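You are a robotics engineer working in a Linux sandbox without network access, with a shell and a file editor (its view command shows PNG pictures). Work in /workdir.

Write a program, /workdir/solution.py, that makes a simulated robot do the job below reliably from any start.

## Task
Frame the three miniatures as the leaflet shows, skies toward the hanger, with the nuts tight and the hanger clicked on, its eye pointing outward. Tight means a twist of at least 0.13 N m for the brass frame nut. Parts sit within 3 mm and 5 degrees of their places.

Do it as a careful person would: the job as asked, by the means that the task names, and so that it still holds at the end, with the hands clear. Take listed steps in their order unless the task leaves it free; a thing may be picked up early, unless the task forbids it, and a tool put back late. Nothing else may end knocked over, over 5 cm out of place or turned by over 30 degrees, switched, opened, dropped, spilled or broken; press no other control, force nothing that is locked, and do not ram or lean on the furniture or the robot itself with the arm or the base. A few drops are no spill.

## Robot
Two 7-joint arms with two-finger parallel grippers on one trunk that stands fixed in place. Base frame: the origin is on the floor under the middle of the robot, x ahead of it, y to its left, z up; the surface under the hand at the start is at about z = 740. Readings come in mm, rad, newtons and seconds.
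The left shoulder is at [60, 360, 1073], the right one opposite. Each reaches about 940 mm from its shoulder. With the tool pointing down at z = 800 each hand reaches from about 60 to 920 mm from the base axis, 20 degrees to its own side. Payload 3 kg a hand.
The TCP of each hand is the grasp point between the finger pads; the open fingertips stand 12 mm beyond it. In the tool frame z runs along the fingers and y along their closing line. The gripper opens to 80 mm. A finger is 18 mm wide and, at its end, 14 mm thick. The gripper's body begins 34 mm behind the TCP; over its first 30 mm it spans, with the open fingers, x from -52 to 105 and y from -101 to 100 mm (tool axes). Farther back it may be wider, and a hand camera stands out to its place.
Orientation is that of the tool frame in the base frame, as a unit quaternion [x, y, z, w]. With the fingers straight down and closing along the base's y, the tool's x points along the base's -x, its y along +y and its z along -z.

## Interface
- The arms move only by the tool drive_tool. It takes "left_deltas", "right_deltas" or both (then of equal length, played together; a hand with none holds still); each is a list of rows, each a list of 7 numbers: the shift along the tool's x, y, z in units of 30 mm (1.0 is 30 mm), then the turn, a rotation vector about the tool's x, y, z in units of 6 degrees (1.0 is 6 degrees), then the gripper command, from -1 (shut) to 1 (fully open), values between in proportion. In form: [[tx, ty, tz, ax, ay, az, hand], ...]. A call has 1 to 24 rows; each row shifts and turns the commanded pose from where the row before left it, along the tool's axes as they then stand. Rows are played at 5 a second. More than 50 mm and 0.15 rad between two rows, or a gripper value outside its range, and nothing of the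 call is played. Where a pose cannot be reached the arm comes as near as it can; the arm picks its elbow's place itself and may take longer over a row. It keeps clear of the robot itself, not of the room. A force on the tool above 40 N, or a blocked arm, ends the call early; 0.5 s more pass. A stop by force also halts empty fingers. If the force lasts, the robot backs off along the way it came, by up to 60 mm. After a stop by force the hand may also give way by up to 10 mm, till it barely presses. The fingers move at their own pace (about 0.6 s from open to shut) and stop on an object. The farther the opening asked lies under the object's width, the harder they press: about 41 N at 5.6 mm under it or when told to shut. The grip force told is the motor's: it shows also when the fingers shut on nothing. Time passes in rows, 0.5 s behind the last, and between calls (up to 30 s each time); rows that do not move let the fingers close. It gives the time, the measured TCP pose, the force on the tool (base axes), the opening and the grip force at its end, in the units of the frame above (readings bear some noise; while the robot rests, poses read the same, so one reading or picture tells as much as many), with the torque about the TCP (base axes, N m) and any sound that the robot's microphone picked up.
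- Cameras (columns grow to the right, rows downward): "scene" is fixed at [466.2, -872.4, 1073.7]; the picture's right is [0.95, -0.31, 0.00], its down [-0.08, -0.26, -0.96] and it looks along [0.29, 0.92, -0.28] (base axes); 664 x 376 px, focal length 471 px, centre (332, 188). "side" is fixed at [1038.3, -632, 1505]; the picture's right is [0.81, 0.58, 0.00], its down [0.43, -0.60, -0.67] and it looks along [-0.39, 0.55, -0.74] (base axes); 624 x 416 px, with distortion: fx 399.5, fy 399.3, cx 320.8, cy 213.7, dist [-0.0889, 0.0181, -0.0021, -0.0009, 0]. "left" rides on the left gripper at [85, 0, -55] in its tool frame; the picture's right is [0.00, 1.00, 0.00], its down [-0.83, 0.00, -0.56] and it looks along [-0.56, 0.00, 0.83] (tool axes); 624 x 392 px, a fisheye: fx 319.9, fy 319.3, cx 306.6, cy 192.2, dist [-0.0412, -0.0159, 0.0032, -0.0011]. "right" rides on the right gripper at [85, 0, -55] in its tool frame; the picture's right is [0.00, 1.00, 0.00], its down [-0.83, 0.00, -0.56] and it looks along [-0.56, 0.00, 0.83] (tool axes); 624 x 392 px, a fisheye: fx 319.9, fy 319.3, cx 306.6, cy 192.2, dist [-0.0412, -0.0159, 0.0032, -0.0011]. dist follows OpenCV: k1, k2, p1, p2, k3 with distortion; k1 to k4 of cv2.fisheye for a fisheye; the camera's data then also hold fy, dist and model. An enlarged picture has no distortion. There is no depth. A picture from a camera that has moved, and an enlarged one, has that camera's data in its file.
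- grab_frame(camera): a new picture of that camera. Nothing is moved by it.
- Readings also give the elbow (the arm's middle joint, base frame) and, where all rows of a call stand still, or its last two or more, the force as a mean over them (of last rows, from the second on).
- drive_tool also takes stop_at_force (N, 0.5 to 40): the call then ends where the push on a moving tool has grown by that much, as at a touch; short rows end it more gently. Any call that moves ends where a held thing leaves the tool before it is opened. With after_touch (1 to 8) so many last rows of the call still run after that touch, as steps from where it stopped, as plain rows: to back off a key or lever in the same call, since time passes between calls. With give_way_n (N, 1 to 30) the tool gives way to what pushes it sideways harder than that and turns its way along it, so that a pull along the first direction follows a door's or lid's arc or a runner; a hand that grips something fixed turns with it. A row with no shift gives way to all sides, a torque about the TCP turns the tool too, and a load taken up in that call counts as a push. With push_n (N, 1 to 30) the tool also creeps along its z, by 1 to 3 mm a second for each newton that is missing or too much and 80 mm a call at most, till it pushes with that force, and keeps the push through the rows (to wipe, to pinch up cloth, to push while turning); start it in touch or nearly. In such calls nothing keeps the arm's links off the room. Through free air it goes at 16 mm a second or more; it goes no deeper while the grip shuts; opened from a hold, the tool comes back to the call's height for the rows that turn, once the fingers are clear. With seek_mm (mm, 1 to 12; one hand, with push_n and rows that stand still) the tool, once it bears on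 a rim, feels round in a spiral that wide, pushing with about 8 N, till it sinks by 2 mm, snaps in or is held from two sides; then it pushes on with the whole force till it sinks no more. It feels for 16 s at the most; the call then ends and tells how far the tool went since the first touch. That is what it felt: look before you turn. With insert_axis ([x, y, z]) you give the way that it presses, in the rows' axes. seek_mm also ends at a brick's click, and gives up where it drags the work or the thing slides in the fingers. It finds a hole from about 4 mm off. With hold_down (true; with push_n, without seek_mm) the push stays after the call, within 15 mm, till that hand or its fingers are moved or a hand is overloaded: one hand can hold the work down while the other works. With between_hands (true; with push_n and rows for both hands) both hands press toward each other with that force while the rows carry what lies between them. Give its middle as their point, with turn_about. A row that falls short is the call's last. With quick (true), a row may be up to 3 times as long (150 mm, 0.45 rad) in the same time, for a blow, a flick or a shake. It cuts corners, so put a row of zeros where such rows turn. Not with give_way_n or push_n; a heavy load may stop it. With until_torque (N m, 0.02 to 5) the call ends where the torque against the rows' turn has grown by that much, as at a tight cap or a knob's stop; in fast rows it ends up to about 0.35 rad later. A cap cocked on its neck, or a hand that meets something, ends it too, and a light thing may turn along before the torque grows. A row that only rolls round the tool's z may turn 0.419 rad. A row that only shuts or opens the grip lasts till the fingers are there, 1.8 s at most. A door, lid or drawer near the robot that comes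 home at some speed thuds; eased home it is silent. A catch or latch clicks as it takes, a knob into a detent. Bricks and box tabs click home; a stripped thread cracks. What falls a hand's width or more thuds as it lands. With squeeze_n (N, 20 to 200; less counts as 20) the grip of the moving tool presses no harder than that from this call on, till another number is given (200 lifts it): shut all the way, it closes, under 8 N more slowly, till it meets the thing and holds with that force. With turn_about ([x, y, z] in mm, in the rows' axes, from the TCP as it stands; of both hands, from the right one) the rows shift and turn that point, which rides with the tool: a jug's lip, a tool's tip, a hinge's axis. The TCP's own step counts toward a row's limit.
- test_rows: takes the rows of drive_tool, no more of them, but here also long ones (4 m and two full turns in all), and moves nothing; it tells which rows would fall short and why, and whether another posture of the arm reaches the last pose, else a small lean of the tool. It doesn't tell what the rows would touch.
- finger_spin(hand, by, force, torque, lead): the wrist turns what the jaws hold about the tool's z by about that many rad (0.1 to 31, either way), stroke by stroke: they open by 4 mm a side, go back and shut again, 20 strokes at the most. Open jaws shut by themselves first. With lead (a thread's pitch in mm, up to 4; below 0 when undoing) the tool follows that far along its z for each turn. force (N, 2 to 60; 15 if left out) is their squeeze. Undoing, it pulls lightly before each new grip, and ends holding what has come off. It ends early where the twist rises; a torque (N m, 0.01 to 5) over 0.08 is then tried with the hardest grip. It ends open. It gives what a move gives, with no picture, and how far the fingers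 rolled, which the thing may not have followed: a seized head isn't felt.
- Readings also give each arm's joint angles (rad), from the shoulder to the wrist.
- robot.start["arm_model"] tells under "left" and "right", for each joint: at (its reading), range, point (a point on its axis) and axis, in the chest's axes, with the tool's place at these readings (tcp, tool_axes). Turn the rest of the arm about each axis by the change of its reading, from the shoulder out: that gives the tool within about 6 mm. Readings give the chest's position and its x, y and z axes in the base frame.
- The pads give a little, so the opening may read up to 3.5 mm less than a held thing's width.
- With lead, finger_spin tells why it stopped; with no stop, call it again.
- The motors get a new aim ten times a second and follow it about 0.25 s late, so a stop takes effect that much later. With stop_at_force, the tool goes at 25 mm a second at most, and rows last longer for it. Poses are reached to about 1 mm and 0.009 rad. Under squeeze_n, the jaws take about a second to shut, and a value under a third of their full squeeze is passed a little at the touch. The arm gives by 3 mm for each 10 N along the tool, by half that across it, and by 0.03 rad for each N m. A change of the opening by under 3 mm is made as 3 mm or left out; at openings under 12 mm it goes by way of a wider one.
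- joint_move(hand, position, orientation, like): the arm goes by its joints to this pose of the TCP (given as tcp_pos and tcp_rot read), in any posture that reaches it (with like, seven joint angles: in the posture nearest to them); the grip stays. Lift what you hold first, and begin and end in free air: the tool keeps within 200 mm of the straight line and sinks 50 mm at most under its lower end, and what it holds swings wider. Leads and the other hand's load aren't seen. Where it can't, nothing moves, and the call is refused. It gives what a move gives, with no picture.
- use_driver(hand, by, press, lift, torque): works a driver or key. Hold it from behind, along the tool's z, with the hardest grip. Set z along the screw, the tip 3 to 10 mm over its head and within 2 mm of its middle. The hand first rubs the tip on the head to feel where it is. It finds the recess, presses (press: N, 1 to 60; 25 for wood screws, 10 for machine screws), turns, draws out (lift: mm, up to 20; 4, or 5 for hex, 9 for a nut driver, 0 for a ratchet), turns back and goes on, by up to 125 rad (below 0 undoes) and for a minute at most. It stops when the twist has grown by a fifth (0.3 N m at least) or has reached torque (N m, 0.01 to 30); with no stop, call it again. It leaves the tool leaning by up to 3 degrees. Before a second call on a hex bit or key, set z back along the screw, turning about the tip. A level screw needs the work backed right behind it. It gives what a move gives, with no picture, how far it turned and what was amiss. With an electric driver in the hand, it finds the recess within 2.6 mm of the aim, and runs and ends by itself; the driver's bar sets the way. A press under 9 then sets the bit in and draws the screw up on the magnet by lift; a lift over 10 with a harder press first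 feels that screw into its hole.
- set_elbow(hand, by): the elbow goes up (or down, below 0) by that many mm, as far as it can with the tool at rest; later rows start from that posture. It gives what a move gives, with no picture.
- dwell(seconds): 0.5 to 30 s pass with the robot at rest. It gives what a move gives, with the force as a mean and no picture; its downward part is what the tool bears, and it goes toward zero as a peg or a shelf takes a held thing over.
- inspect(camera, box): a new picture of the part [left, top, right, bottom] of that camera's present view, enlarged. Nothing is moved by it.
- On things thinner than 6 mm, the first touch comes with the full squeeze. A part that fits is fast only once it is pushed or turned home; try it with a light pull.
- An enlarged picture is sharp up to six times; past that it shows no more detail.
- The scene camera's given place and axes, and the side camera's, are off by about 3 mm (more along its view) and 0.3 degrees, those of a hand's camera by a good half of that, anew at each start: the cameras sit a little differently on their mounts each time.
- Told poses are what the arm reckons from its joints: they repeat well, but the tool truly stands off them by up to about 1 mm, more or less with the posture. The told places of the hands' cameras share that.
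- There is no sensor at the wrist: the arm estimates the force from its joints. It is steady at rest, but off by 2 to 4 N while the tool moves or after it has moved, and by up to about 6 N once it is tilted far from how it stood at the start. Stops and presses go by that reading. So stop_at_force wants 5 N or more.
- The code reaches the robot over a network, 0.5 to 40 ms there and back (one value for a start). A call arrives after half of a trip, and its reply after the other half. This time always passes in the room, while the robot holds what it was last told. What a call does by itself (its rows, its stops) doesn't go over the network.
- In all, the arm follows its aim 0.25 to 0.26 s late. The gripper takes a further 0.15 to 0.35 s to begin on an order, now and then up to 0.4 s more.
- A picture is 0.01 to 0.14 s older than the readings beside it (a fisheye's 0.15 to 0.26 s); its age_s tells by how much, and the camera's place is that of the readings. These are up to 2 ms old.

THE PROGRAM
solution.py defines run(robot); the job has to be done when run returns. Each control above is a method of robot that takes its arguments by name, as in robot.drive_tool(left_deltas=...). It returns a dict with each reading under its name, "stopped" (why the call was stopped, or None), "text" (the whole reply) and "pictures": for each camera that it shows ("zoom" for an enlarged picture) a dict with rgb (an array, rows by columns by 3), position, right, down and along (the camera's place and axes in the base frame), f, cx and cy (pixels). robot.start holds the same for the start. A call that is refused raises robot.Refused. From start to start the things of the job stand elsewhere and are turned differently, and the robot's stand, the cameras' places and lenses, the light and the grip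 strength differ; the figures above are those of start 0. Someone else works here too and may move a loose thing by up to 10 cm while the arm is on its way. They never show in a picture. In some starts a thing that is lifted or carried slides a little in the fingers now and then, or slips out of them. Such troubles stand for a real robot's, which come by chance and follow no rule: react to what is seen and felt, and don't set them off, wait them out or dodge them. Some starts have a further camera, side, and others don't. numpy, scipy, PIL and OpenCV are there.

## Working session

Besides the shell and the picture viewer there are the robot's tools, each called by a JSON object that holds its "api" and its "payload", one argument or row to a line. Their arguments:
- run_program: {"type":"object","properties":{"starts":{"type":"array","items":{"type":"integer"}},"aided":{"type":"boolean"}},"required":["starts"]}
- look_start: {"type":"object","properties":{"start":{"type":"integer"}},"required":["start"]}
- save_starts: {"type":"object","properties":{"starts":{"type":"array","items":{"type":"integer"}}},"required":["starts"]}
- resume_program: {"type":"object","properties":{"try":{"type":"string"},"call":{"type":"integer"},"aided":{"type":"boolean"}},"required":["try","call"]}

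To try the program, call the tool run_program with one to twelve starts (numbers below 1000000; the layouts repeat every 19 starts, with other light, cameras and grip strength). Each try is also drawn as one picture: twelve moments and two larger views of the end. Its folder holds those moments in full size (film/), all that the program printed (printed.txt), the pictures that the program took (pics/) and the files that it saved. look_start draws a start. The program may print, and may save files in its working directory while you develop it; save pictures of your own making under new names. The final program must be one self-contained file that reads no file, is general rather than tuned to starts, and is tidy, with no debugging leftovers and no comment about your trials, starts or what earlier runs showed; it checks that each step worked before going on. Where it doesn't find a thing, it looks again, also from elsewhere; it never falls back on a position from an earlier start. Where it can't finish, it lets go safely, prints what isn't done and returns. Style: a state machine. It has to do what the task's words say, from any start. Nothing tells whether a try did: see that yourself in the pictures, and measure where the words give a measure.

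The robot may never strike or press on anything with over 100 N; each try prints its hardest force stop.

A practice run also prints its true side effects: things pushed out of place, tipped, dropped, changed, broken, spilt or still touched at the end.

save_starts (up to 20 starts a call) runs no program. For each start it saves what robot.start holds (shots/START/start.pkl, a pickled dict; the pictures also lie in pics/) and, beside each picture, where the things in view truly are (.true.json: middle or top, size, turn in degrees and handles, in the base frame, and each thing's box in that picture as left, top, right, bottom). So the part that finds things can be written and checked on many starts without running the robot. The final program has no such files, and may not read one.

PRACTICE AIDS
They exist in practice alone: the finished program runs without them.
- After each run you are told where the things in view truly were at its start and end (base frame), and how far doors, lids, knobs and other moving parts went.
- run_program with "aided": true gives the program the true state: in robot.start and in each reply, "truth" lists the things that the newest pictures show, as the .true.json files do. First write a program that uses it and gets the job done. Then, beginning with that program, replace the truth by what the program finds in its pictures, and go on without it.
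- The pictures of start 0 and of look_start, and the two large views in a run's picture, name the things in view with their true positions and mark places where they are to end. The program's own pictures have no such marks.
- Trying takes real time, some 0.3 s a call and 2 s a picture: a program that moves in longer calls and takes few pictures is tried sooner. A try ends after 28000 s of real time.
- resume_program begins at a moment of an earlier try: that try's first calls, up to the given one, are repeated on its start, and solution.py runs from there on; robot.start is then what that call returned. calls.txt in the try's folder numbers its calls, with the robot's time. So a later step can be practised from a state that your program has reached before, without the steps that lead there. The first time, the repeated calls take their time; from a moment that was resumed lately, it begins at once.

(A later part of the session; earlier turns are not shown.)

```bash
cd /workdir && wc -l src/*.py && cat src/a_geometry.py src/b_parts.py
```

```text
  110 src/a_geometry.py
  208 src/b_parts.py
  176 src/c_fitting.py
  266 src/d_finding.py
  192 src/e_arm.py
  222 src/f_planning.py
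  378 src/g_job.py
 1552 total
import copy
import itertools
from dataclasses import dataclass, replace

import cv2
import numpy as np
from scipy.ndimage import grey_closing
from scipy.spatial.transform import Rotation


# ------------------------------------------------------------------ geometry
# A pose is a 4 x 4 matrix. Lengths are in mm, angles in degrees.

def shift(x=0.0, y=0.0, z=0.0):
    pose = np.eye(4)
    pose[:3, 3] = x, y, z
    return pose


def turn(x=0.0, y=0.0, z=0.0):
    """The pose that turns by a rotation vector."""
    pose = np.eye(4)
    pose[:3, :3] = cv2.Rodrigues(np.radians([x, y, z]))[0]
    return pose


def lying(x, y, z, yaw):
    return shift(x, y, z) @ turn(z=yaw)


def inverse(pose):
    return np.linalg.inv(pose)


def moved(pose, points):
    return np.asarray(points, float) @ pose[:3, :3].T + pose[:3, 3]


def rotation_vector(pose):
    return Rotation.from_matrix(pose[:3, :3]).as_rotvec(degrees=True)


def yaw_of(pose):
    return float(np.degrees(np.arctan2(-pose[0, 1], pose[1, 1])))


def lean_of(pose):
    return float(np.degrees(np.arccos(min(1.0, abs(pose[2, 2])))))


def levelled(pose):
    return lying(*pose[:3, 3], yaw_of(pose))


def wrapped(angle, period=360.0):
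    return (angle + period / 2) % period - period / 2


def apart(a, b):
    """How far two poses are apart when seen from above."""
    return float(np.hypot(*(a[:2, 3] - b[:2, 3])))


def box(x, y, z):
    """A box as its two corners; each side is a (low, high) pair or a size about zero."""
    return np.array([s if isinstance(s, tuple) else (-s / 2, s / 2) for s in (x, y, z)], float).T


def corners(solid):
    return np.array(list(itertools.product(*solid.T)))


def outline(points, z):
    """The edges of a closed level polygon."""
    ring = np.array([(x, y, z) for x, y in points], float)
    return list(zip(ring, np.roll(ring, -1, axis=0)))


def rectangle(length, width, z):
    x, y = length / 2, width / 2
    return outline([(x, y), (-x, y), (-x, -y), (x, -y)], z)


def circle(x, y, z, diameter, sides=24):
    angles = np.arange(sides) * 2 * np.pi / sides
    radius = diameter / 2 / np.cos(np.pi / sides)
    return outline(zip(x + radius * np.cos(angles), y + radius * np.sin(angles)), z)


def hidden(points, eye, pose, solids, margin):
    """Which points the boxes at that pose, grown by the margin, hide from the eye."""
    back = inverse(pose)
    points, eye = moved(back, points), moved(back, eye)
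    rays = eye - points + 1e-9
    covered = np.zeros(len(points), bool)
    for low, high in solids:
        a, b = (low - margin - points) / rays, (high + margin - points) / rays
        enter, leave = np.minimum(a, b).max(axis=1), np.maximum(a, b).min(axis=1)
        covered |= (enter < leave) & (leave > 0) & (enter < 1)
    return covered


FINGERS_DOWN = turn(y=180)


def tool_pose(x, y, z, yaw=0.0, tilt=0.0):
    """Fingers down, closing along y at yaw 0; a positive tilt raises the camera's side."""
    return lying(x, y, z, yaw) @ FINGERS_DOWN @ turn(y=tilt)



# ------------------------------------------------------------------ the kit and the hand

class Shape:
    """The boxes that a thing fills, and points along its edges. Posts are upright cylinders,
    (x, y, diameter, bottom, top), whose sides show as edges only where a look grazes them."""

    def __init__(self, solids, edges, posts=(), spacing=2.0):
        lines = [(a, b, (0, 0)) for a, b in edges]
        for (x, y, diameter, *heights), angle in itertools.product(posts, np.radians(range(0, 360, 10))):
            outward = np.array([np.cos(angle), np.sin(angle)])
            lines.append((*[(*((x, y) + outward * diameter / 2), z) for z in heights], outward))
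        rows = []
        for start, end, outward in lines:
            way = np.subtract(end, start)
            length = np.linalg.norm(way)
            shares = np.linspace(0, 1, max(1, int(length / spacing)) + 2)[1:-1]
            rows += [(*(start + share * way), *(way / length), *outward) for share in shares]
        self.solids = solids
        self.points, self.tangents, self.outward = np.split(np.array(rows), [3, 6], axis=1)

    def lengthwise(self):
        return np.abs(self.tangents[:, 0]) > 0.7

    def bounds(self, margin):
        return np.array([self.points.min(axis=0) - margin, self.points.max(axis=0) + margin])

    def covered(self, other, pose):
        """This shape, hidden where the other one lies on it."""
        shape = copy.copy(self)
        shape.solids = self.solids + [np.sort(moved(pose, solid), axis=0) for solid in other.solids]
        return shape

    def joined(self, other, pose):
        shape = self.covered(other, pose)
        shape.points = np.r_[self.points, moved(pose, other.points)]
        shape.tangents = np.r_[self.tangents, other.tangents @ pose[:3, :3].T]
        shape.outward = np.r_[self.outward, other.outward @ pose[:2, :2].T]
        return shape


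def mirrored(solids, axis):
    """The boxes together with their mirror images."""
    flip = np.where(np.arange(3) == axis, -1, 1)
    return [*solids, *(np.sort(solid * flip, axis=0) for solid in solids)]


def cylinder(x, y, diameter, z):
    """Boxes that nearly fill an upright cylinder."""
    return [box(diameter * np.cos(angle), diameter * np.sin(angle), z) + (x, y, 0)
            for angle in np.radians([15, 30, 45, 60, 75])]


def flat_shape(bottom, top):
    return Shape([box(79.85, 55.9, (0, top))], rectangle(79.85, 55.9, top) + rectangle(79.85, 55.9, bottom))


def spacer_shape():
    solids = [box((32, 39.95), 55.95, (0, 3.9)), box(79.9, (21, 27.97), (0, 3.9))]
    edges = [rectangle(*size, z) for size in ((79.9, 55.95), (64, 42)) for z in (0.5, 3.9)]
    return Shape(mirrored(solids[:1], 0) + mirrored(solids[1:], 1), sum(edges, []))


def bar_shape():
    solids = [box(56, 18, (0, 7.5)), box(131.8, 25.9, (7.5, 11.9)), box(70.5, 25.9, (7.5, 16.85))]
    edges = rectangle(56, 18, 0) + rectangle(131.8, 25.9, 7.5) + rectangle(70.5, 25.9, 16.85)
    for side in (-1, 1):
        edges += [np.add(edge, (side * 50.575, 0, 0)) for edge in rectangle(30.65, 25.9, 11.9)]
    return Shape(solids, edges)


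def rail_shape():
    holes = circle(76, 0, 9.9, 7.5, 16) + circle(-76, 0, 9.9, 7.5, 16)
    return Shape([box(273.8, 29.9, (0, 9.9))], rectangle(273.8, 29.9, 9.9) + holes)


def nut_shape():
    head = circle(0, 0, 13, 19.6, 48) + circle(0, 0, 13, 6.6) + circle(0, 0, 4.4, 20.4)
    boss = circle(0, 0, 0, 12.8) + circle(0, 0, 0, 6.6)
    solids = cylinder(0, 0, 20, (4, 12.5)) + cylinder(0, 0, 13, (0, 13))
    return Shape(solids, head + boss, [(0, 0, 21, 4.4, 12.5)], 1.5)


def hanger_shape():
    cap = circle(0, 0, 12, 18, 48) + circle(0, 0, 9.2, 18, 32) + circle(0, 0, 0.5, 18, 48) + circle(0, 0, 0, 8.6)
    eye = circle(18, 0, 3, 19.6, 48) + circle(18, 0, 3, 13.85, 36)
    return Shape(cylinder(0, 0, 18, (0, 12)) + cylinder(18, 0, 19, (0, 3)), cap + eye, [(0, 0, 18, 0, 11)], 1)


def frame_shape():
    top, pocket, channel, half_width, end = 21.85, 40.72, 28.58, 28.84, 123.5
    rim, teeth = [(channel, -end)], [-end]
    for y in sorted(POCKETS):
        low, high = y - half_width, y + half_width
        rim += [(channel, low), (pocket, low), (pocket, high), (channel, high)]
        teeth += [low, high]
    rim, teeth = rim + [(channel, end)], teeth + [end]
    edges = outline(rim + [(-x, -y) for x, y in rim], top)
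    edges += rectangle(131.6, 273.9, top) + rectangle(131.6, 273.9, 0)
    edges += outline([(66, -15.9), (95.9, -15.9), (95.9, 15.9), (66, 15.9)], 9.7)[:3]
    side = [box((pocket, 65.8), 273.9, (0, top))]
    side += [box((channel, pocket), span, (0, top)) for span in zip(teeth[::2], teeth[1::2])]
    solids = mirrored(side, 0) + mirrored([box(131.6, (end, 136.95), (0, top))], 1)
    solids += [box(90, 260, (0, 10)), box((60, 95.9), 31.8, (0, 9.7)), box((79, 85), 6, (0, 19))]
    solids += [box(4, 4, (0, STUD_TOP)) + (x, y, 0) for x, y in STUDS]
    return Shape(solids, edges, [(x, y, 6, 22, 40) for x, y in STUDS], 3)


def post_shape(diameter, length, bevel, edges=()):
    """A stud or peg with a bevelled tip, from the middle of that tip."""
    solids = cylinder(0, 0, diameter, (-length, -bevel)) + cylinder(0, 0, diameter - 2, (-length, 0))
    tip = circle(0, 0, 0, diameter - 2) + circle(0, 0, -bevel, diameter)
    return Shape(solids, tip + list(edges), [(0, 0, diameter, -length, -2)], 0.7)


@dataclass(eq=False)
class Kind:
    name: str
    shape: Shape
    count: int
    period: float            # it looks the same after this turn; 0 if it is round
    swatches: list           # points on it, each with its tint less the table's
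    width: float = 56.0      # between the fingers
    tips: float = 0.0        # how high above its underside the fingertips hold it
    lead_in: float = 0.0     # how high above its seat it first meets the frame
    slack: float = 3.0       # how high above its seat it may seem to stop and yet be in
    tilts: tuple = (0, 4, 8, 12)  # of the hand that seats it
    slides: tuple = (0,)     # of the grip along it
    standoff: float = 55.0   # from how far above the grip it is looked at
    tumble: tuple = (55, 25)  # how far it may come to lie turned about its x and y after a fall

    def __post_init__(self):
        self.radius = np.hypot(*self.shape.points[:, :2].T).max()
        self.swing = np.degrees(4 / self.radius) if self.period else 0  # moves its rim by 4 mm


TABLE = 740.0
POCKETS = (76, 0, -76)
STUDS = ((51, 76), (-51, -76), (-51, 76), (51, -76))
STUD_TOP = 42.0
STUD = post_shape(6.0, 9, 1.5)
PEG = post_shape(8.0, 9, 1.1)


def miniature(name, sky, ground):
    swatches = [((30, 0, 5), sky), ((-30, 0, 5), ground)]
    return Kind(f"{name} miniature", TILE, 1, 360, swatches, tips=0.5, lead_in=12)


TILE = flat_shape(0.45, 4.95)
WALNUT, BEECH, CREAM = (0.39, -0.03, -0.14), (0.33, -0.12, 0.03), (0.17, 0.11)
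BRASS, STEEL = (0.37, -0.7), (0.15, 0.2)
PINK = miniature("pink", (0.46, 0.43), (0.12, 0.19))
BLUE = miniature("blue", (-0.27, 0.63), (-0.19, -0.3))
ORANGE = miniature("orange", (0.87, -0.27), (0.38, 0.16))
SPACER = Kind("spacer", spacer_shape(), 3, 180, [((x, 0, 4), CREAM) for x in (-36, 36)], tips=0.2, lead_in=7)
PANE = Kind("pane", flat_shape(0.7, 2.8), 3, 180, [], tips=-0.2, lead_in=3)
BAR = Kind("bar", bar_shape(), 4, 180, [((x, 0, 11), WALNUT) for x in (-50, 0, 50)], width=26, tips=9,
           lead_in=8, tilts=(0, 8, 16), slides=(0, 15), tumble=(180, 20))
RAIL = Kind("rail", rail_shape(), 2, 180, [((x, 0, 10), WALNUT) for x in (-120, -40, 40, 120)], width=30,
            tips=2.5, lead_in=20, slack=2.2, tilts=(0, 6), standoff=110, tumble=(45, 9))
NUT = Kind("nut", nut_shape(), 4, 0, [((x, 0, 13), BRASS) for x in (-6.5, 6.5)], width=21, tips=3,
           lead_in=10, slack=7.8, tilts=(0,), tumble=(180, 0))
HANGER = Kind("hanger", hanger_shape(), 1, 360, [((0, 0, 12), STEEL)], width=18, tips=3, lead_in=9,
              slack=8.4, tilts=(0,), tumble=(180, 45))
FRAME = Kind("frame", frame_shape(), 1, 360, standoff=110,
             swatches=[((x, side * y, z), BEECH) for x, y, z in ((-20, 131, 22), (20, 131, 22), (88, 8, 10))
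                       for side in (-1, 1)])
FLATS = (PINK, BLUE, ORANGE, SPACER, PANE)
KINDS = (FRAME, RAIL, BAR, *FLATS, NUT, HANGER)
NUT_PITCH, HANGER_TOP = 1.0, 12.0
TIGHT = 0.13  # N m

# The leaflet's steps: each part with its seat in the frame, whose x points to the hanger.
LEAFLET = ([(kind, shift(0, y, 10)) for kind, y in zip((PINK, BLUE, ORANGE), POCKETS)]
           + [(SPACER, shift(0, y, 15)) for y in POCKETS]
           + [(PANE, shift(0, y, 19)) for y in POCKETS]
           + [(BAR, shift(0, y, 14.2)) for y in (114, 38, -38, -114)]
           + [(RAIL, lying(x, 0, 22, 90)) for x in (51, -51)]
           + [(NUT, shift(x, y, 32)) for x, y in STUDS]
           + [(HANGER, shift(81.9, 0, 10))])

FINGERTIP, OPEN = 12.4, 80.0
LONG_REACH = (0, 8, 16, 24, 30, 36, 40)  # tilts of the hand that lengthen its reach
HAND_BODY = [box((-56, 36), 210, (-150, -31)), box((32, 116), 58, (-150, -41))]  # with its camera


def finger_shape(gap):
    edges = [((8.24, 1.5, 9.84), (8.24, 12.5, 9.84)), ((8.77, 9.51, 6.2), (8.77, 9.51, -5.8)),
             ((8.81, 14.39, 5.2), (8.81, 14.46, -5.8)), ((8.0, 8.1, -6.06), (-8.0, 8.1, -6.06)),
             ((-8.41, 1.0, -5.87), (-8.41, 7.5, -5.87)), ((9.08, 16.72, -7.8), (9.78, 21.98, -16.8)),
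             ((-9.2, 9.06, -7.8), (-10.01, 14.28, -16.8))]
    return Shape([], [[(x, side * (gap / 2 + y - 0.05), z) for x, y, z in edge]
                      for edge in edges for side in (-1, 1)], spacing=0.7)


def hand_blockers(gap):
    """What the hand hides from its own camera."""
    finger = [box(20, (-1, 15.5), (-12, 13)), box(22, (8, 23), (-16, -4)), box(24, (13, 30), (-42, -12))]
    return [box((-45, 23), 200, (-100, -32.5))] + mirrored(np.add(finger, (0, gap / 2, 0)), 1)


def hand_solids(gap):
    """The room that the hand takes up."""
    finger = [box(13, (0, 14.5), (0, FINGERTIP)), box(18, (0, 14.5), (-40, 10)),
              box(20, (0, 22), (-40, -7)), box(22, (0, 29), (-40, -17))]
    return HAND_BODY + mirrored(np.add(finger, (0, gap / 2, 0)), 1)
```

```bash
cd /workdir && cat src/c_fitting.py src/d_finding.py
```

```text
# ------------------------------------------------------------------ pictures

def fisheye_pixels(rays, lens):
    """Where rays, given in the camera's axes, fall in a fisheye picture."""
    sideways = np.hypot(rays[..., 0], rays[..., 1]) + 1e-9
    angle = np.arctan2(sideways, rays[..., 2])
    radius = angle * np.polyval([*lens["dist"][::-1], 1.0], np.minimum(angle, 1.2) ** 2)
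    flat = rays[..., :2] * (radius / sideways)[..., None]
    return flat * (lens["f"], lens["fy"]) + (lens["cx"], lens["cy"])


def camera_pose(picture):
    pose = np.eye(4)
    pose[:3] = np.c_[picture["right"], picture["down"], picture["along"], picture["position"]]
    return pose


def sample(image, pixels):
    """The image's values at a two-dimensional array of pixel positions."""
    return cv2.remap(image, pixels.astype(np.float32), None, cv2.INTER_LINEAR,
                     borderMode=cv2.BORDER_REPLICATE)


def tint_of(rgb):
    """Red and blue against green, which light and shade leave much the same, then the brightness."""
    return np.log(rgb + 8.0) @ np.float32([[1, 0, 0], [-1, -1, 0.3], [0, 1, 0]])


class View:
    """A picture with its camera, and the things known to stand in its way as (pose, boxes)."""

    def __init__(self, picture, pose, blockers=(), table_tint=None):
        self.picture, self.pose, self.blockers, self.table_tint = picture, pose, list(blockers), table_tint
        self.eye = pose[:3, 3]
        self.image = cv2.GaussianBlur(picture["rgb"].astype(np.float32), (0, 0), 0.8)
        self.size = np.array(self.image.shape[1::-1])
        self.slopes = [cv2.Sobel(self.image, -1, *order, scale=1 / 8) for order in ((1, 0), (0, 1))]

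    def project(self, points):
        rays, lens = moved(inverse(self.pose), points), self.picture
        if lens.get("model") == "fisheye":
            return fisheye_pixels(rays, lens) - 0.5
        flat = rays[..., :2] / np.maximum(rays[..., 2:], 1e-3)
        return flat * lens["f"] + (lens["cx"] - 0.5, lens["cy"] - 0.5)

    def colours(self, points):
        return sample(self.image, self.project(points)[None])[0]

    def shows(self, points):
        pixels = self.project(points)
        seen = ((pixels > 3) & (pixels < self.size - 4)).all(axis=1)
        rays = points - self.eye
        seen &= rays @ self.pose[:3, 2] > 0.58 * np.linalg.norm(rays, axis=1)
        for pose, solids in self.blockers:
            seen[seen] = ~hidden(points[seen], self.eye, pose, solids, 0.0)
        return seen


# ------------------------------------------------------------------ fitting edges

@dataclass
class Fit:
    pose: np.ndarray
    support: float      # the share of the visible edges that the picture bears out
    spread: np.ndarray  # how uncertain the shift (mm) and the turn (degrees) remain


def nudge(step):
    return shift(*step[:3]) @ turn(*step[3:])


def facing(shape, eye):
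    """Which of a shape's edge points can be seen from an eye given in its own axes."""
    sight = (eye - shape.points)[:, :2]
    seen = np.abs((sight * shape.outward).sum(axis=1)) <= np.sin(np.radians(5)) * np.hypot(*sight.T)
    seen[seen] = ~hidden(shape.points[seen], eye, np.eye(4), shape.solids, -0.02)
    return seen


def visible_edges(view, shape, pose):
    seen = facing(shape, moved(inverse(pose), view.eye))
    seen[seen] = view.shows(moved(pose, shape.points[seen]))
    return seen


def edge_geometry(view, shape, pose, chosen):
    """Pixels and normals of edge points, and how the pixels move with a nudge of the pose."""
    points = shape.points[chosen]
    pixels = view.project(moved(pose, points))
    along = view.project(moved(pose, points + 0.1 * shape.tangents[chosen])) - pixels
    normals = along[:, ::-1] * (1, -1) / (np.linalg.norm(along, axis=1, keepdims=True) + 1e-9)
    motion = [(view.project(moved(pose @ nudge(step), points)) - pixels) * 100 for step in np.eye(6) / 100]
    return pixels, normals, np.stack(motion, axis=-1)


def edge_offsets(view, pixels, normals, reach):
    """How far along each normal the likeliest edge lies, and how sure that edge is (0 to 1)."""
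    steps = np.arange(-reach - 1, reach + 1.1, 0.5)
    line = pixels[:, None] + steps[:, None] * normals[:, None]
    tangents = normals[:, ::-1] * (1, -1)
    slopes = [np.mean([sample(slope, line + aside * tangents[:, None]) for aside in (-3, -1, 1, 3)], axis=0)
              for slope in view.slopes]
    strength, slant = (np.linalg.norm(np.einsum("kpsc,pk->psc", slopes, way), axis=2) for way in (normals, tangents))
    before, peak, after = strength[:, :-2], strength[:, 1:-1], strength[:, 2:]
    merit = np.sqrt(peak) * np.exp(-0.5 * (steps[1:-1] / reach) ** 2) * ((peak >= before) & (peak > after))
    rows, best = np.arange(len(pixels)), merit.argmax(axis=1)
    before, peak, after = before[rows, best], peak[rows, best], after[rows, best]
    between = 0.25 * (after - before) / np.maximum(2 * peak - before - after, 1e-6)
    sure = np.clip((peak - 1.7 * slant[rows, best + 1] - 0.2) / 1.2, 0, 1) * (merit[rows, best] > 0)
    return steps[best + 1] + np.clip(between, -0.5, 0.5), sure


def search_poses(view, shape, pose, spans, count):
    """The poses, within the spans of a nudge, whose edges lie best on those of the picture."""
    chosen = np.flatnonzero(visible_edges(view, shape, pose))
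    if len(chosen) < 8:
        return [pose]
    pixels, normals, motion = edge_geometry(view, shape, pose, chosen[::1 + len(chosen) // 200])
    travel = np.sqrt((motion ** 2).sum(axis=1).mean(axis=0)) * spans
    pitch = 1.5
    while np.prod(2 * np.round(travel / pitch) + 1) > 8000:
        pitch *= 1.15
    counts = np.round(travel / pitch).astype(int)
    axes = [np.arange(-n, n + 1) * span / max(n, 1) for n, span in zip(counts, spans)]
    steps = np.stack(np.meshgrid(*axes, indexing="ij"), axis=-1).reshape(-1, 6)
    at = (pixels + np.tensordot(steps, motion, (1, 2))).astype(np.float32)
    slope = sum(sample(cv2.GaussianBlur(view.slopes[k], (0, 0), pitch / 2), at)
                * normals[:, k, None].astype(np.float32) for k in (0, 1))
    strength = np.linalg.norm(slope, axis=2)
    remoteness = ((steps / np.maximum(spans, 1e-6)) ** 2).sum(axis=1)
    score = (strength / (strength + 2.5)).mean(axis=1) - 0.01 * remoteness
    found = []
    for _ in range(count):
        best = np.argmax(score)
        found.append(pose @ nudge(steps[best]))
        score[np.abs(at[:, ::8] - at[best, ::8]).max(axis=(1, 2)) < 3 * pitch] = -1
    return found


def fit_pose(view, shape, pose, freedom, reach=3.5):
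    """Pull the shape's edges onto those of the picture; freedom is how far each of the six
    coordinates of a nudge is expected to be off."""
    stiffness = np.diag(1 / np.maximum(freedom, 1e-3) ** 2)
    step = np.zeros(6)
    for within in (reach, reach, 0.6 * reach, 2.0, 2.0):
        now = pose @ nudge(step)
        chosen = visible_edges(view, shape, now)
        if chosen.sum() < 8:
            return Fit(pose, 0.0, np.array(freedom, float))
        pixels, normals, motion = edge_geometry(view, shape, now, chosen)
        offsets, sure = edge_offsets(view, pixels, normals, within)
        effect = np.einsum("pk,pkj->pj", normals, motion)
        change = np.zeros(6)
        for tolerance in np.linspace(1.5 * within, 0.6 * within, 5):
            misses = offsets - effect @ change
            weights = sure * np.clip(1 - (misses / tolerance) ** 2, 0, 1) ** 2
            information = effect.T @ (effect * weights[:, None]) + stiffness
            change = np.linalg.solve(information, effect.T @ (weights * offsets) - stiffness @ step)
        step = step + change
    borne_out, lengthwise = sure * (np.abs(offsets - effect @ change) < 0.9), shape.lengthwise()[chosen]
    support = sum(borne_out[group].sum() / max(group.sum(), 1) for group in (lengthwise, ~lengthwise)) / 2
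    return Fit(pose @ nudge(step), float(support), np.sqrt(np.diag(np.linalg.inv(information))))


def find_pose(view, shape, guess, spans, freedom):
    """The best fit at the guess or within the spans round it."""
    best = fit_pose(view, shape, guess, freedom)
    for rough in search_poses(view, shape, guess, np.array(spans, float), 4):
        if best.support > 0.93:
            break
        fine, = search_poses(view, shape, rough, np.divide(spans, 5), 1)
        fit = fit_pose(view, shape, fine, freedom)
        if fit.support > best.support + 0.02:
            best = fit
    return best



# ------------------------------------------------------------------ finding things

@dataclass(eq=False)
class Thing:
    kind: Kind
    pose: np.ndarray
    eye: np.ndarray = None  # where it was seen from, if its distance from there is uncertain


def grid(xs, ys, z):
    return np.stack([*np.meshgrid(xs, ys, indexing="ij"), np.full((len(xs), len(ys)), z)], axis=-1)


def some_of(chosen, count):
    """So many indices, evenly spread over those that are chosen."""
    return np.flatnonzero(chosen)[np.linspace(0, chosen.sum() - 1, count).astype(int)]


def note_table_tints(views):
    """Find the table's tint in each view of one camera; its hue is the commonest one."""
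    points = grid(np.arange(450, 900, 6.0), np.arange(-450, 650, 6.0), TABLE).reshape(-1, 3)
    tints = [tint_of(view.colours(points[view.shows(points)])) for view in views]
    counts, *bins = np.histogram2d(*np.concatenate(tints)[:, :2].T, bins=100, range=[(-1, 1)] * 2)
    peak = np.unravel_index(cv2.GaussianBlur(counts, (0, 0), 2).argmax(), counts.shape)
    hue = [bins[k][peak[k]] + 0.01 for k in (0, 1)]
    for view, tint in zip(views, tints):
        misses = np.hypot(*(tint[:, :2] - hue).T)
        view.table_tint = np.median(tint[misses < misses.min() + 0.08], axis=0)


class TopView:
    """The table as seen from straight above, each part of it from the nearest view."""
    PITCH = 1.5
    points = grid(np.arange(250, 1080, PITCH), np.arange(-720, 870, PITCH), TABLE + 14)

    def __init__(self, views):
        self.views = views
        size = self.points.shape[:2]
        self.source, bare, nearest = np.full(size, -1), np.zeros(size, np.uint8), np.full(size, 550.0)
        self.edges, self.haze = np.zeros((2, *size, 2), np.float32)
        for index, view in enumerate(views):
            distance = np.linalg.norm(self.points[..., :2] - view.eye[:2], axis=2)
            best = distance < nearest
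            best[best] = view.shows(self.points[best])
            rgb = sample(view.image, view.project(self.points))
            tints = tint_of(cv2.blur(rgb, (3, 3))[best]) - view.table_tint
            nearest[best], self.source[best] = distance[best], index
            bare[best] = np.hypot(tints[:, 0], tints[:, 1]) < 0.13
            self.edges[best], self.haze[best] = (layer[best] for layer in self.edge_fields(rgb))
        self.bare = cv2.morphologyEx(bare, cv2.MORPH_OPEN, np.ones((7, 7)))
        between = np.maximum.accumulate(self.bare) & np.maximum.accumulate(self.bare[::-1])[::-1]
        self.on_table = (cv2.dilate(between, np.ones((21, 1))) > 0) & (self.source >= 0) & (self.points[..., 0] < 1020)

    @classmethod
    def cells(cls, points):
        cells = np.round((points - cls.points[0, 0])[:, :2] / cls.PITCH)
        return tuple(np.clip(cells, 0, np.subtract(cls.points.shape[:2], 1)).T.astype(np.int32))

    @staticmethod
    def edge_fields(rgb):
        """Edges as vectors about 1 long: all of them, at twice the angle at which they run, and
        those of blue, which glass brightens, running with the brighter side to their left."""
        levels = np.log(rgb + 20)
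        dx, dy = (cv2.Sobel(levels, -1, *order, scale=1 / 8) for order in ((0, 1), (1, 0)))
        energy = dx * dx + dy * dy + 0.02 ** 2
        doubled = np.dstack([(dy * dy - dx * dx).sum(axis=2), -2 * (dx * dy).sum(axis=2)])
        return (doubled / energy.sum(axis=2, keepdims=True),
                np.dstack([dy[..., 2], -dx[..., 2]]) / np.sqrt(energy[..., 2:]))

    def matches(self, kind):
        """The places where the outline of that kind of thing shows, the clearest first."""
        shape, stride = kind.shape, 1 if kind.radius < 60 else 2
        pitch = self.PITCH * stride
        edges, fold = (self.haze, 1) if kind is PANE else (self.edges, 2)
        edges = 100 * cv2.GaussianBlur(edges, (0, 0), 0.7 * stride)[::stride, ::stride]
        border, (rows, columns, _) = int(kind.radius / pitch) + 2, edges.shape
        layers = [np.pad((edges @ (np.cos(angle), np.sin(angle))).astype(np.int16), border)
                  for angle in np.radians(np.arange(0, 360, 10 * fold))]
        on_top = some_of((shape.tangents[:, 2] == 0) & (shape.points[:, 2] > 1)
                         & ~hidden(shape.points, (0, 0, 1e5), np.eye(4), shape.solids, -0.2), 50 * stride)
        best, best_yaw = np.zeros((rows, columns), np.int16), np.zeros((rows, columns))
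        for yaw in np.arange(0, max(kind.period, 1), np.degrees(1.7 * pitch / kind.radius)):
            cells = np.round(moved(turn(z=yaw), shape.points[on_top])[:, :2] / pitch).astype(int) + border
            headings = np.degrees(np.arctan2(shape.tangents[on_top, 1], shape.tangents[on_top, 0])) + yaw
            score = np.zeros_like(best)
            for (row, column), heading in zip(cells, headings):
                score += layers[round(heading / 10) % len(layers)][row:row + rows, column:column + columns]
            best_yaw[score > best] = yaw
            best = np.maximum(best, score)
        points, source, on_table = (a[::stride, ::stride] for a in (self.points, self.source, self.on_table))
        peaks = (best == cv2.dilate(best, np.ones((9, 9)))) & (best > 25 * len(on_top)) & on_table
        for cell in sorted(map(tuple, np.argwhere(peaks)), key=lambda cell: -best[cell]):
            view = self.views[source[cell]]
            pose = lying(*points[cell], best_yaw[cell]) @ shift(z=-shape.points[on_top, 2].max())
            yield view, at_height(pose, view.eye, max(pose[2, 3], TABLE))

    def find(self, kind, count, known):
        """Up to so many things of that kind, other than the known ones, the surest first."""
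        sightings, sure = [], []
        for view, guess in itertools.islice(self.matches(kind), 150):
            if len(sure) >= count or len(sightings) > count + 12:
                break
            guess = min((guess, guess @ turn(z=180)), key=lambda pose: unlikeness(view, kind, pose))
            if unlikeness(view, kind, guess) > 1.5 or is_known(kind, guess, known + sure):
                continue
            freedom = (3, 3, kind.radius / 20, 0, 0, kind.swing)
            fit = find_pose(view, kind.shape, guess, (3, 3, 0, 0, 0, kind.swing), freedom)
            alone = self.bare[self.cells(moved(fit.pose, corners(kind.shape.bounds(5))))].mean()
            merit = fit.support - 0.4 * unlikeness(view, kind, fit.pose) ** 2 + 0.15 * alone
            sightings.append((merit, Thing(kind, fit.pose, view.eye)))
            if merit > 0.88:
                sure.append(sightings[-1][1])
        found = []
        for merit, thing in sorted(sightings, key=lambda sighting: -sighting[0]):
            if merit > 0.15 and len(found) < count and not is_known(kind, thing.pose, known + found):
                found.append(thing)
                thing.merit = merit  # DEV
        return found


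def at_height(pose, eye, z):
    """The pose, slid to that height along the line of sight."""
    ray = pose[:3, 3] - eye
    return shift(*ray * (z - pose[2, 3]) / ray[2]) @ pose


def is_known(kind, pose, things):
    """Whether one of the things lies in that place, and might be mistaken for that kind."""
    for thing in things:
        offset = np.abs(inverse(thing.pose) @ pose)[:2, 3]
        if thing.kind is kind or (kind, thing.kind) == (BAR, RAIL):
            if (offset < 0.8 * thing.kind.shape.bounds(0)[1, :2]).all():
                return True
        elif abs(thing.kind.radius - kind.radius) < 20 and offset.max() < 10:
            return True
    return False


def tint_miss(seen, tint):
    return np.linalg.norm(seen[..., :len(tint)] - tint, axis=-1) / (0.07 + 0.3 * np.hypot(*tint[:2]))


def unlikeness(view, kind, pose):
    """How far the colours at that pose are from those of that kind; under 1 they agree."""
    if kind is PANE:
        rim = kind.shape.points
        inward = np.cross((0, 0, 1), kind.shape.tangents) * 3
        inside, outside = (view.colours(moved(pose, rim + step))[:, 2] for step in (inward, -inward))
        return 3 * np.mean(inside < 1.04 * outside)
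    patch = grid(*[np.linspace(-0.1, 0.1, 5) * min(kind.radius, 50)] * 2, 0.0).reshape(-1, 3)
    misses = []
    for point, tint in kind.swatches:
        seen = np.median(tint_of(view.colours(moved(pose, patch + point))), axis=0) - view.table_tint
        misses.append(tint_miss(seen, tint))
    return np.mean(misses)


class Search:
    """Looks for a thing that may lie anyhow: poses are drawn at random, and the likeliest are
    bettered in small steps until their edges lie on those of the picture."""
    HEADINGS, POINTS = 12, 36

    def __init__(self, view, kind):
        self.view, self.kind, self.random = view, kind, np.random.default_rng(0)
        shape, (low, high) = kind.shape, kind.shape.bounds(0)
        self.middle, self.half = (low + high) / 2, (high - low) / 2
        self.sights = Rotation.random(150, 0).apply((0, 0, 1))
        chosen = []
        for sight in self.sights:
            seen, lengthwise = facing(shape, self.middle + 300 * sight), shape.lengthwise()
            groups = [group for group in (seen & lengthwise, seen & ~lengthwise) if group.any()]
            chosen.append(np.concatenate([some_of(group, self.POINTS // len(groups)) for group in groups]))
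        patches = [point for point, _ in kind.swatches] or [(x, y, 3) for x, y in
                   ((37, 14), (37, -14), (-37, 14), (-37, -14), (20, 25), (20, -25), (-20, 25), (-20, -25))]
        self.points = np.float32([(np.r_[shape.points[some], patches] - self.middle).T for some in chosen])
        self.tangents = np.float32([shape.tangents[some].T for some in chosen])

    def likenesses(self, scale):
        """For each of the thing's swatches, how much the pixels look like it."""
        if self.kind is PANE:
            blue = np.log(self.view.image[..., 2] + 20)
            return [0.5 + 0.5 * np.tanh(30 * (blue - cv2.GaussianBlur(blue, (0, 0), 4 * scale)))] * 8
        tints = tint_of(self.view.image) - self.view.table_tint
        return [np.exp(-0.5 * tint_miss(tints, tint) ** 2) for _, tint in self.kind.swatches]

    def edge_distances(self, length):
        """For each heading, how far the pixels are from an edge of that length that runs that way."""
        slopes = [slope / (self.view.image + 20) for slope in self.view.slopes]
        x, y = np.meshgrid(*[np.arange(-length // 2, length // 2 + 1)] * 2)
        strengths = []
        for angle in np.arange(self.HEADINGS) * np.pi / self.HEADINGS:
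            cos, sin = np.float32([np.cos(angle), np.sin(angle)])
            line = np.exp(-(x * sin - y * cos) ** 2 - (x * x + y * y) * 4 / length ** 2)
            slope = cv2.filter2D(slopes[0] * sin - slopes[1] * cos, -1, line / line.sum())
            strengths.append(np.linalg.norm(slope, axis=2))
        least = np.maximum(0.02, 0.75 * cv2.dilate(np.max(strengths, axis=0), np.ones((3, 3))))
        return [cv2.distanceTransform(np.uint8(strength < least), cv2.DIST_L2, 3) for strength in strengths]

    def scores(self, maps, turns, places):
        """How well the poses, given in the camera's axes, lie on the maps of nearness to edges."""
        lens, (width, height) = self.view.picture, self.view.size
        turns, places = np.float32(turns), np.float32(places)
        sights = (np.einsum("nij,ni->nj", turns, -places) @ np.float32(self.sights.T)).argmax(axis=1)
        x, y, z = (turns @ self.points[sights] + places[..., None]).swapaxes(0, 1)
        dx, dy, dz = (turns @ self.tangents[sights]).swapaxes(0, 1)
        x, y, count = x / z, y / z, self.POINTS
        headings = np.arctan2(dy - y[:, :count] * dz, dx - x[:, :count] * dz) * (self.HEADINGS / np.pi)
        columns = np.clip(x * lens["f"] + lens["cx"], 0, width - 1).astype(int)
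        rows = np.clip(y * lens["f"] + lens["cy"], 0, height - 1).astype(int)
        edges = maps[np.rint(headings).astype(int) % self.HEADINGS, rows[:, :count], columns[:, :count]]
        colours = maps[np.arange(self.HEADINGS, len(maps)), rows[:, count:], columns[:, count:]]
        return edges.mean(axis=1) + 0.4 * colours.mean(axis=1)

    def draw(self, centre, radius, count):
        """Random poses on or a little above the table, in the camera's axes."""
        shares = self.random.uniform(-1, 1, (count, 6))
        shares[:, 1:4] *= self.random.choice([0, 0.5, 1, 1], (count, 3))
        turns = Rotation.from_euler("ZYX", shares[:, :3] * (180, *self.kind.tumble[::-1]), degrees=True).as_matrix()
        heights = TABLE + np.abs(turns[:, 2]) @ self.half + 35 * np.abs(shares[:, 3])
        back = inverse(self.view.pose)
        return back[:3, :3] @ turns, moved(back, np.c_[centre[:2] + radius * shares[:, 4:], heights])

    def vary(self, turns, places, step):
        levers = np.maximum(np.sqrt(self.half @ self.half - self.half ** 2), 15)
        turned = Rotation.from_rotvec(self.random.normal(size=places.shape) * step / levers).as_matrix()
        depth = self.random.normal(size=(len(places), 1)) * step * min(0.006, 0.4 / self.kind.radius)
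        return turns @ turned, places * (1 + depth) + self.random.normal(size=places.shape) * step / 2

    def poses(self, centre, radius):
        """The likeliest poses within the radius of the centre."""
        scale = self.view.picture["f"] / np.linalg.norm(centre - self.view.eye)  # pixels to a mm
        coarse = min(5, self.kind.radius / 5)
        distances, likenesses = self.edge_distances(2 * int(scale * coarse)), self.likenesses(scale)
        turns, places = self.draw(centre, radius, int(min(600 * (radius / coarse) ** 2, 8e5)))
        for blur, count in zip(np.geomspace(coarse, 0.7, 4), (1500, 500, 150, 40)):
            maps = [np.exp(-0.5 * (distance / np.float32(blur * scale)) ** 2) for distance in distances]
            maps = np.float32([near - 0.5 * cv2.blur(near, (int(8 * blur * scale),) * 2) for near in maps]
                              + [cv2.blur(like, (int(blur * scale) + 1,) * 2) for like in likenesses])
            maps[:, [0, -1]] = maps[..., [0, -1]] = 0.1
            scores = np.concatenate([self.scores(maps, turns[k:k + 5000], places[k:k + 5000])
                                     for k in range(0, len(turns), 5000)])
            best = self.distinct(turns, places, scores)[:count]
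            turns, places, scores = turns[best], places[best], scores[best]
            for step in np.geomspace(blur, blur / 4, 60):
                new_turns, new_places = self.vary(turns, places, step)
                new_scores = self.scores(maps, new_turns, new_places)
                better = (new_scores > scores) & self.is_possible(new_turns, new_places)
                turns[better], places[better], scores[better] = new_turns[better], new_places[better], new_scores[better]
        for index in self.distinct(turns, places, scores):
            pose = shift(*places[index])
            pose[:3, :3] = turns[index]
            yield self.view.pose @ pose @ shift(*-self.middle), scores[index]

    def is_possible(self, turns, places):
        """Which poses neither sink into the table nor float high above it."""
        up = self.view.pose[2, :3]
        lowest = places @ up + self.view.eye[2] - np.abs(up @ turns) @ self.half
        return (lowest > TABLE - 6) & (lowest < TABLE + 42)

    def distinct(self, turns, places, scores):
        """The indices of the poses from the best down, less those that are much like a better one."""
        order = np.argsort(-scores)[:20000]
        cells = np.c_[places[order, :2] / places[order, 2:] * 40, 2 * turns[order, :, 2]]
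        return order[np.sort(np.unique(np.rint(cells), axis=0, return_index=True)[1])]
```

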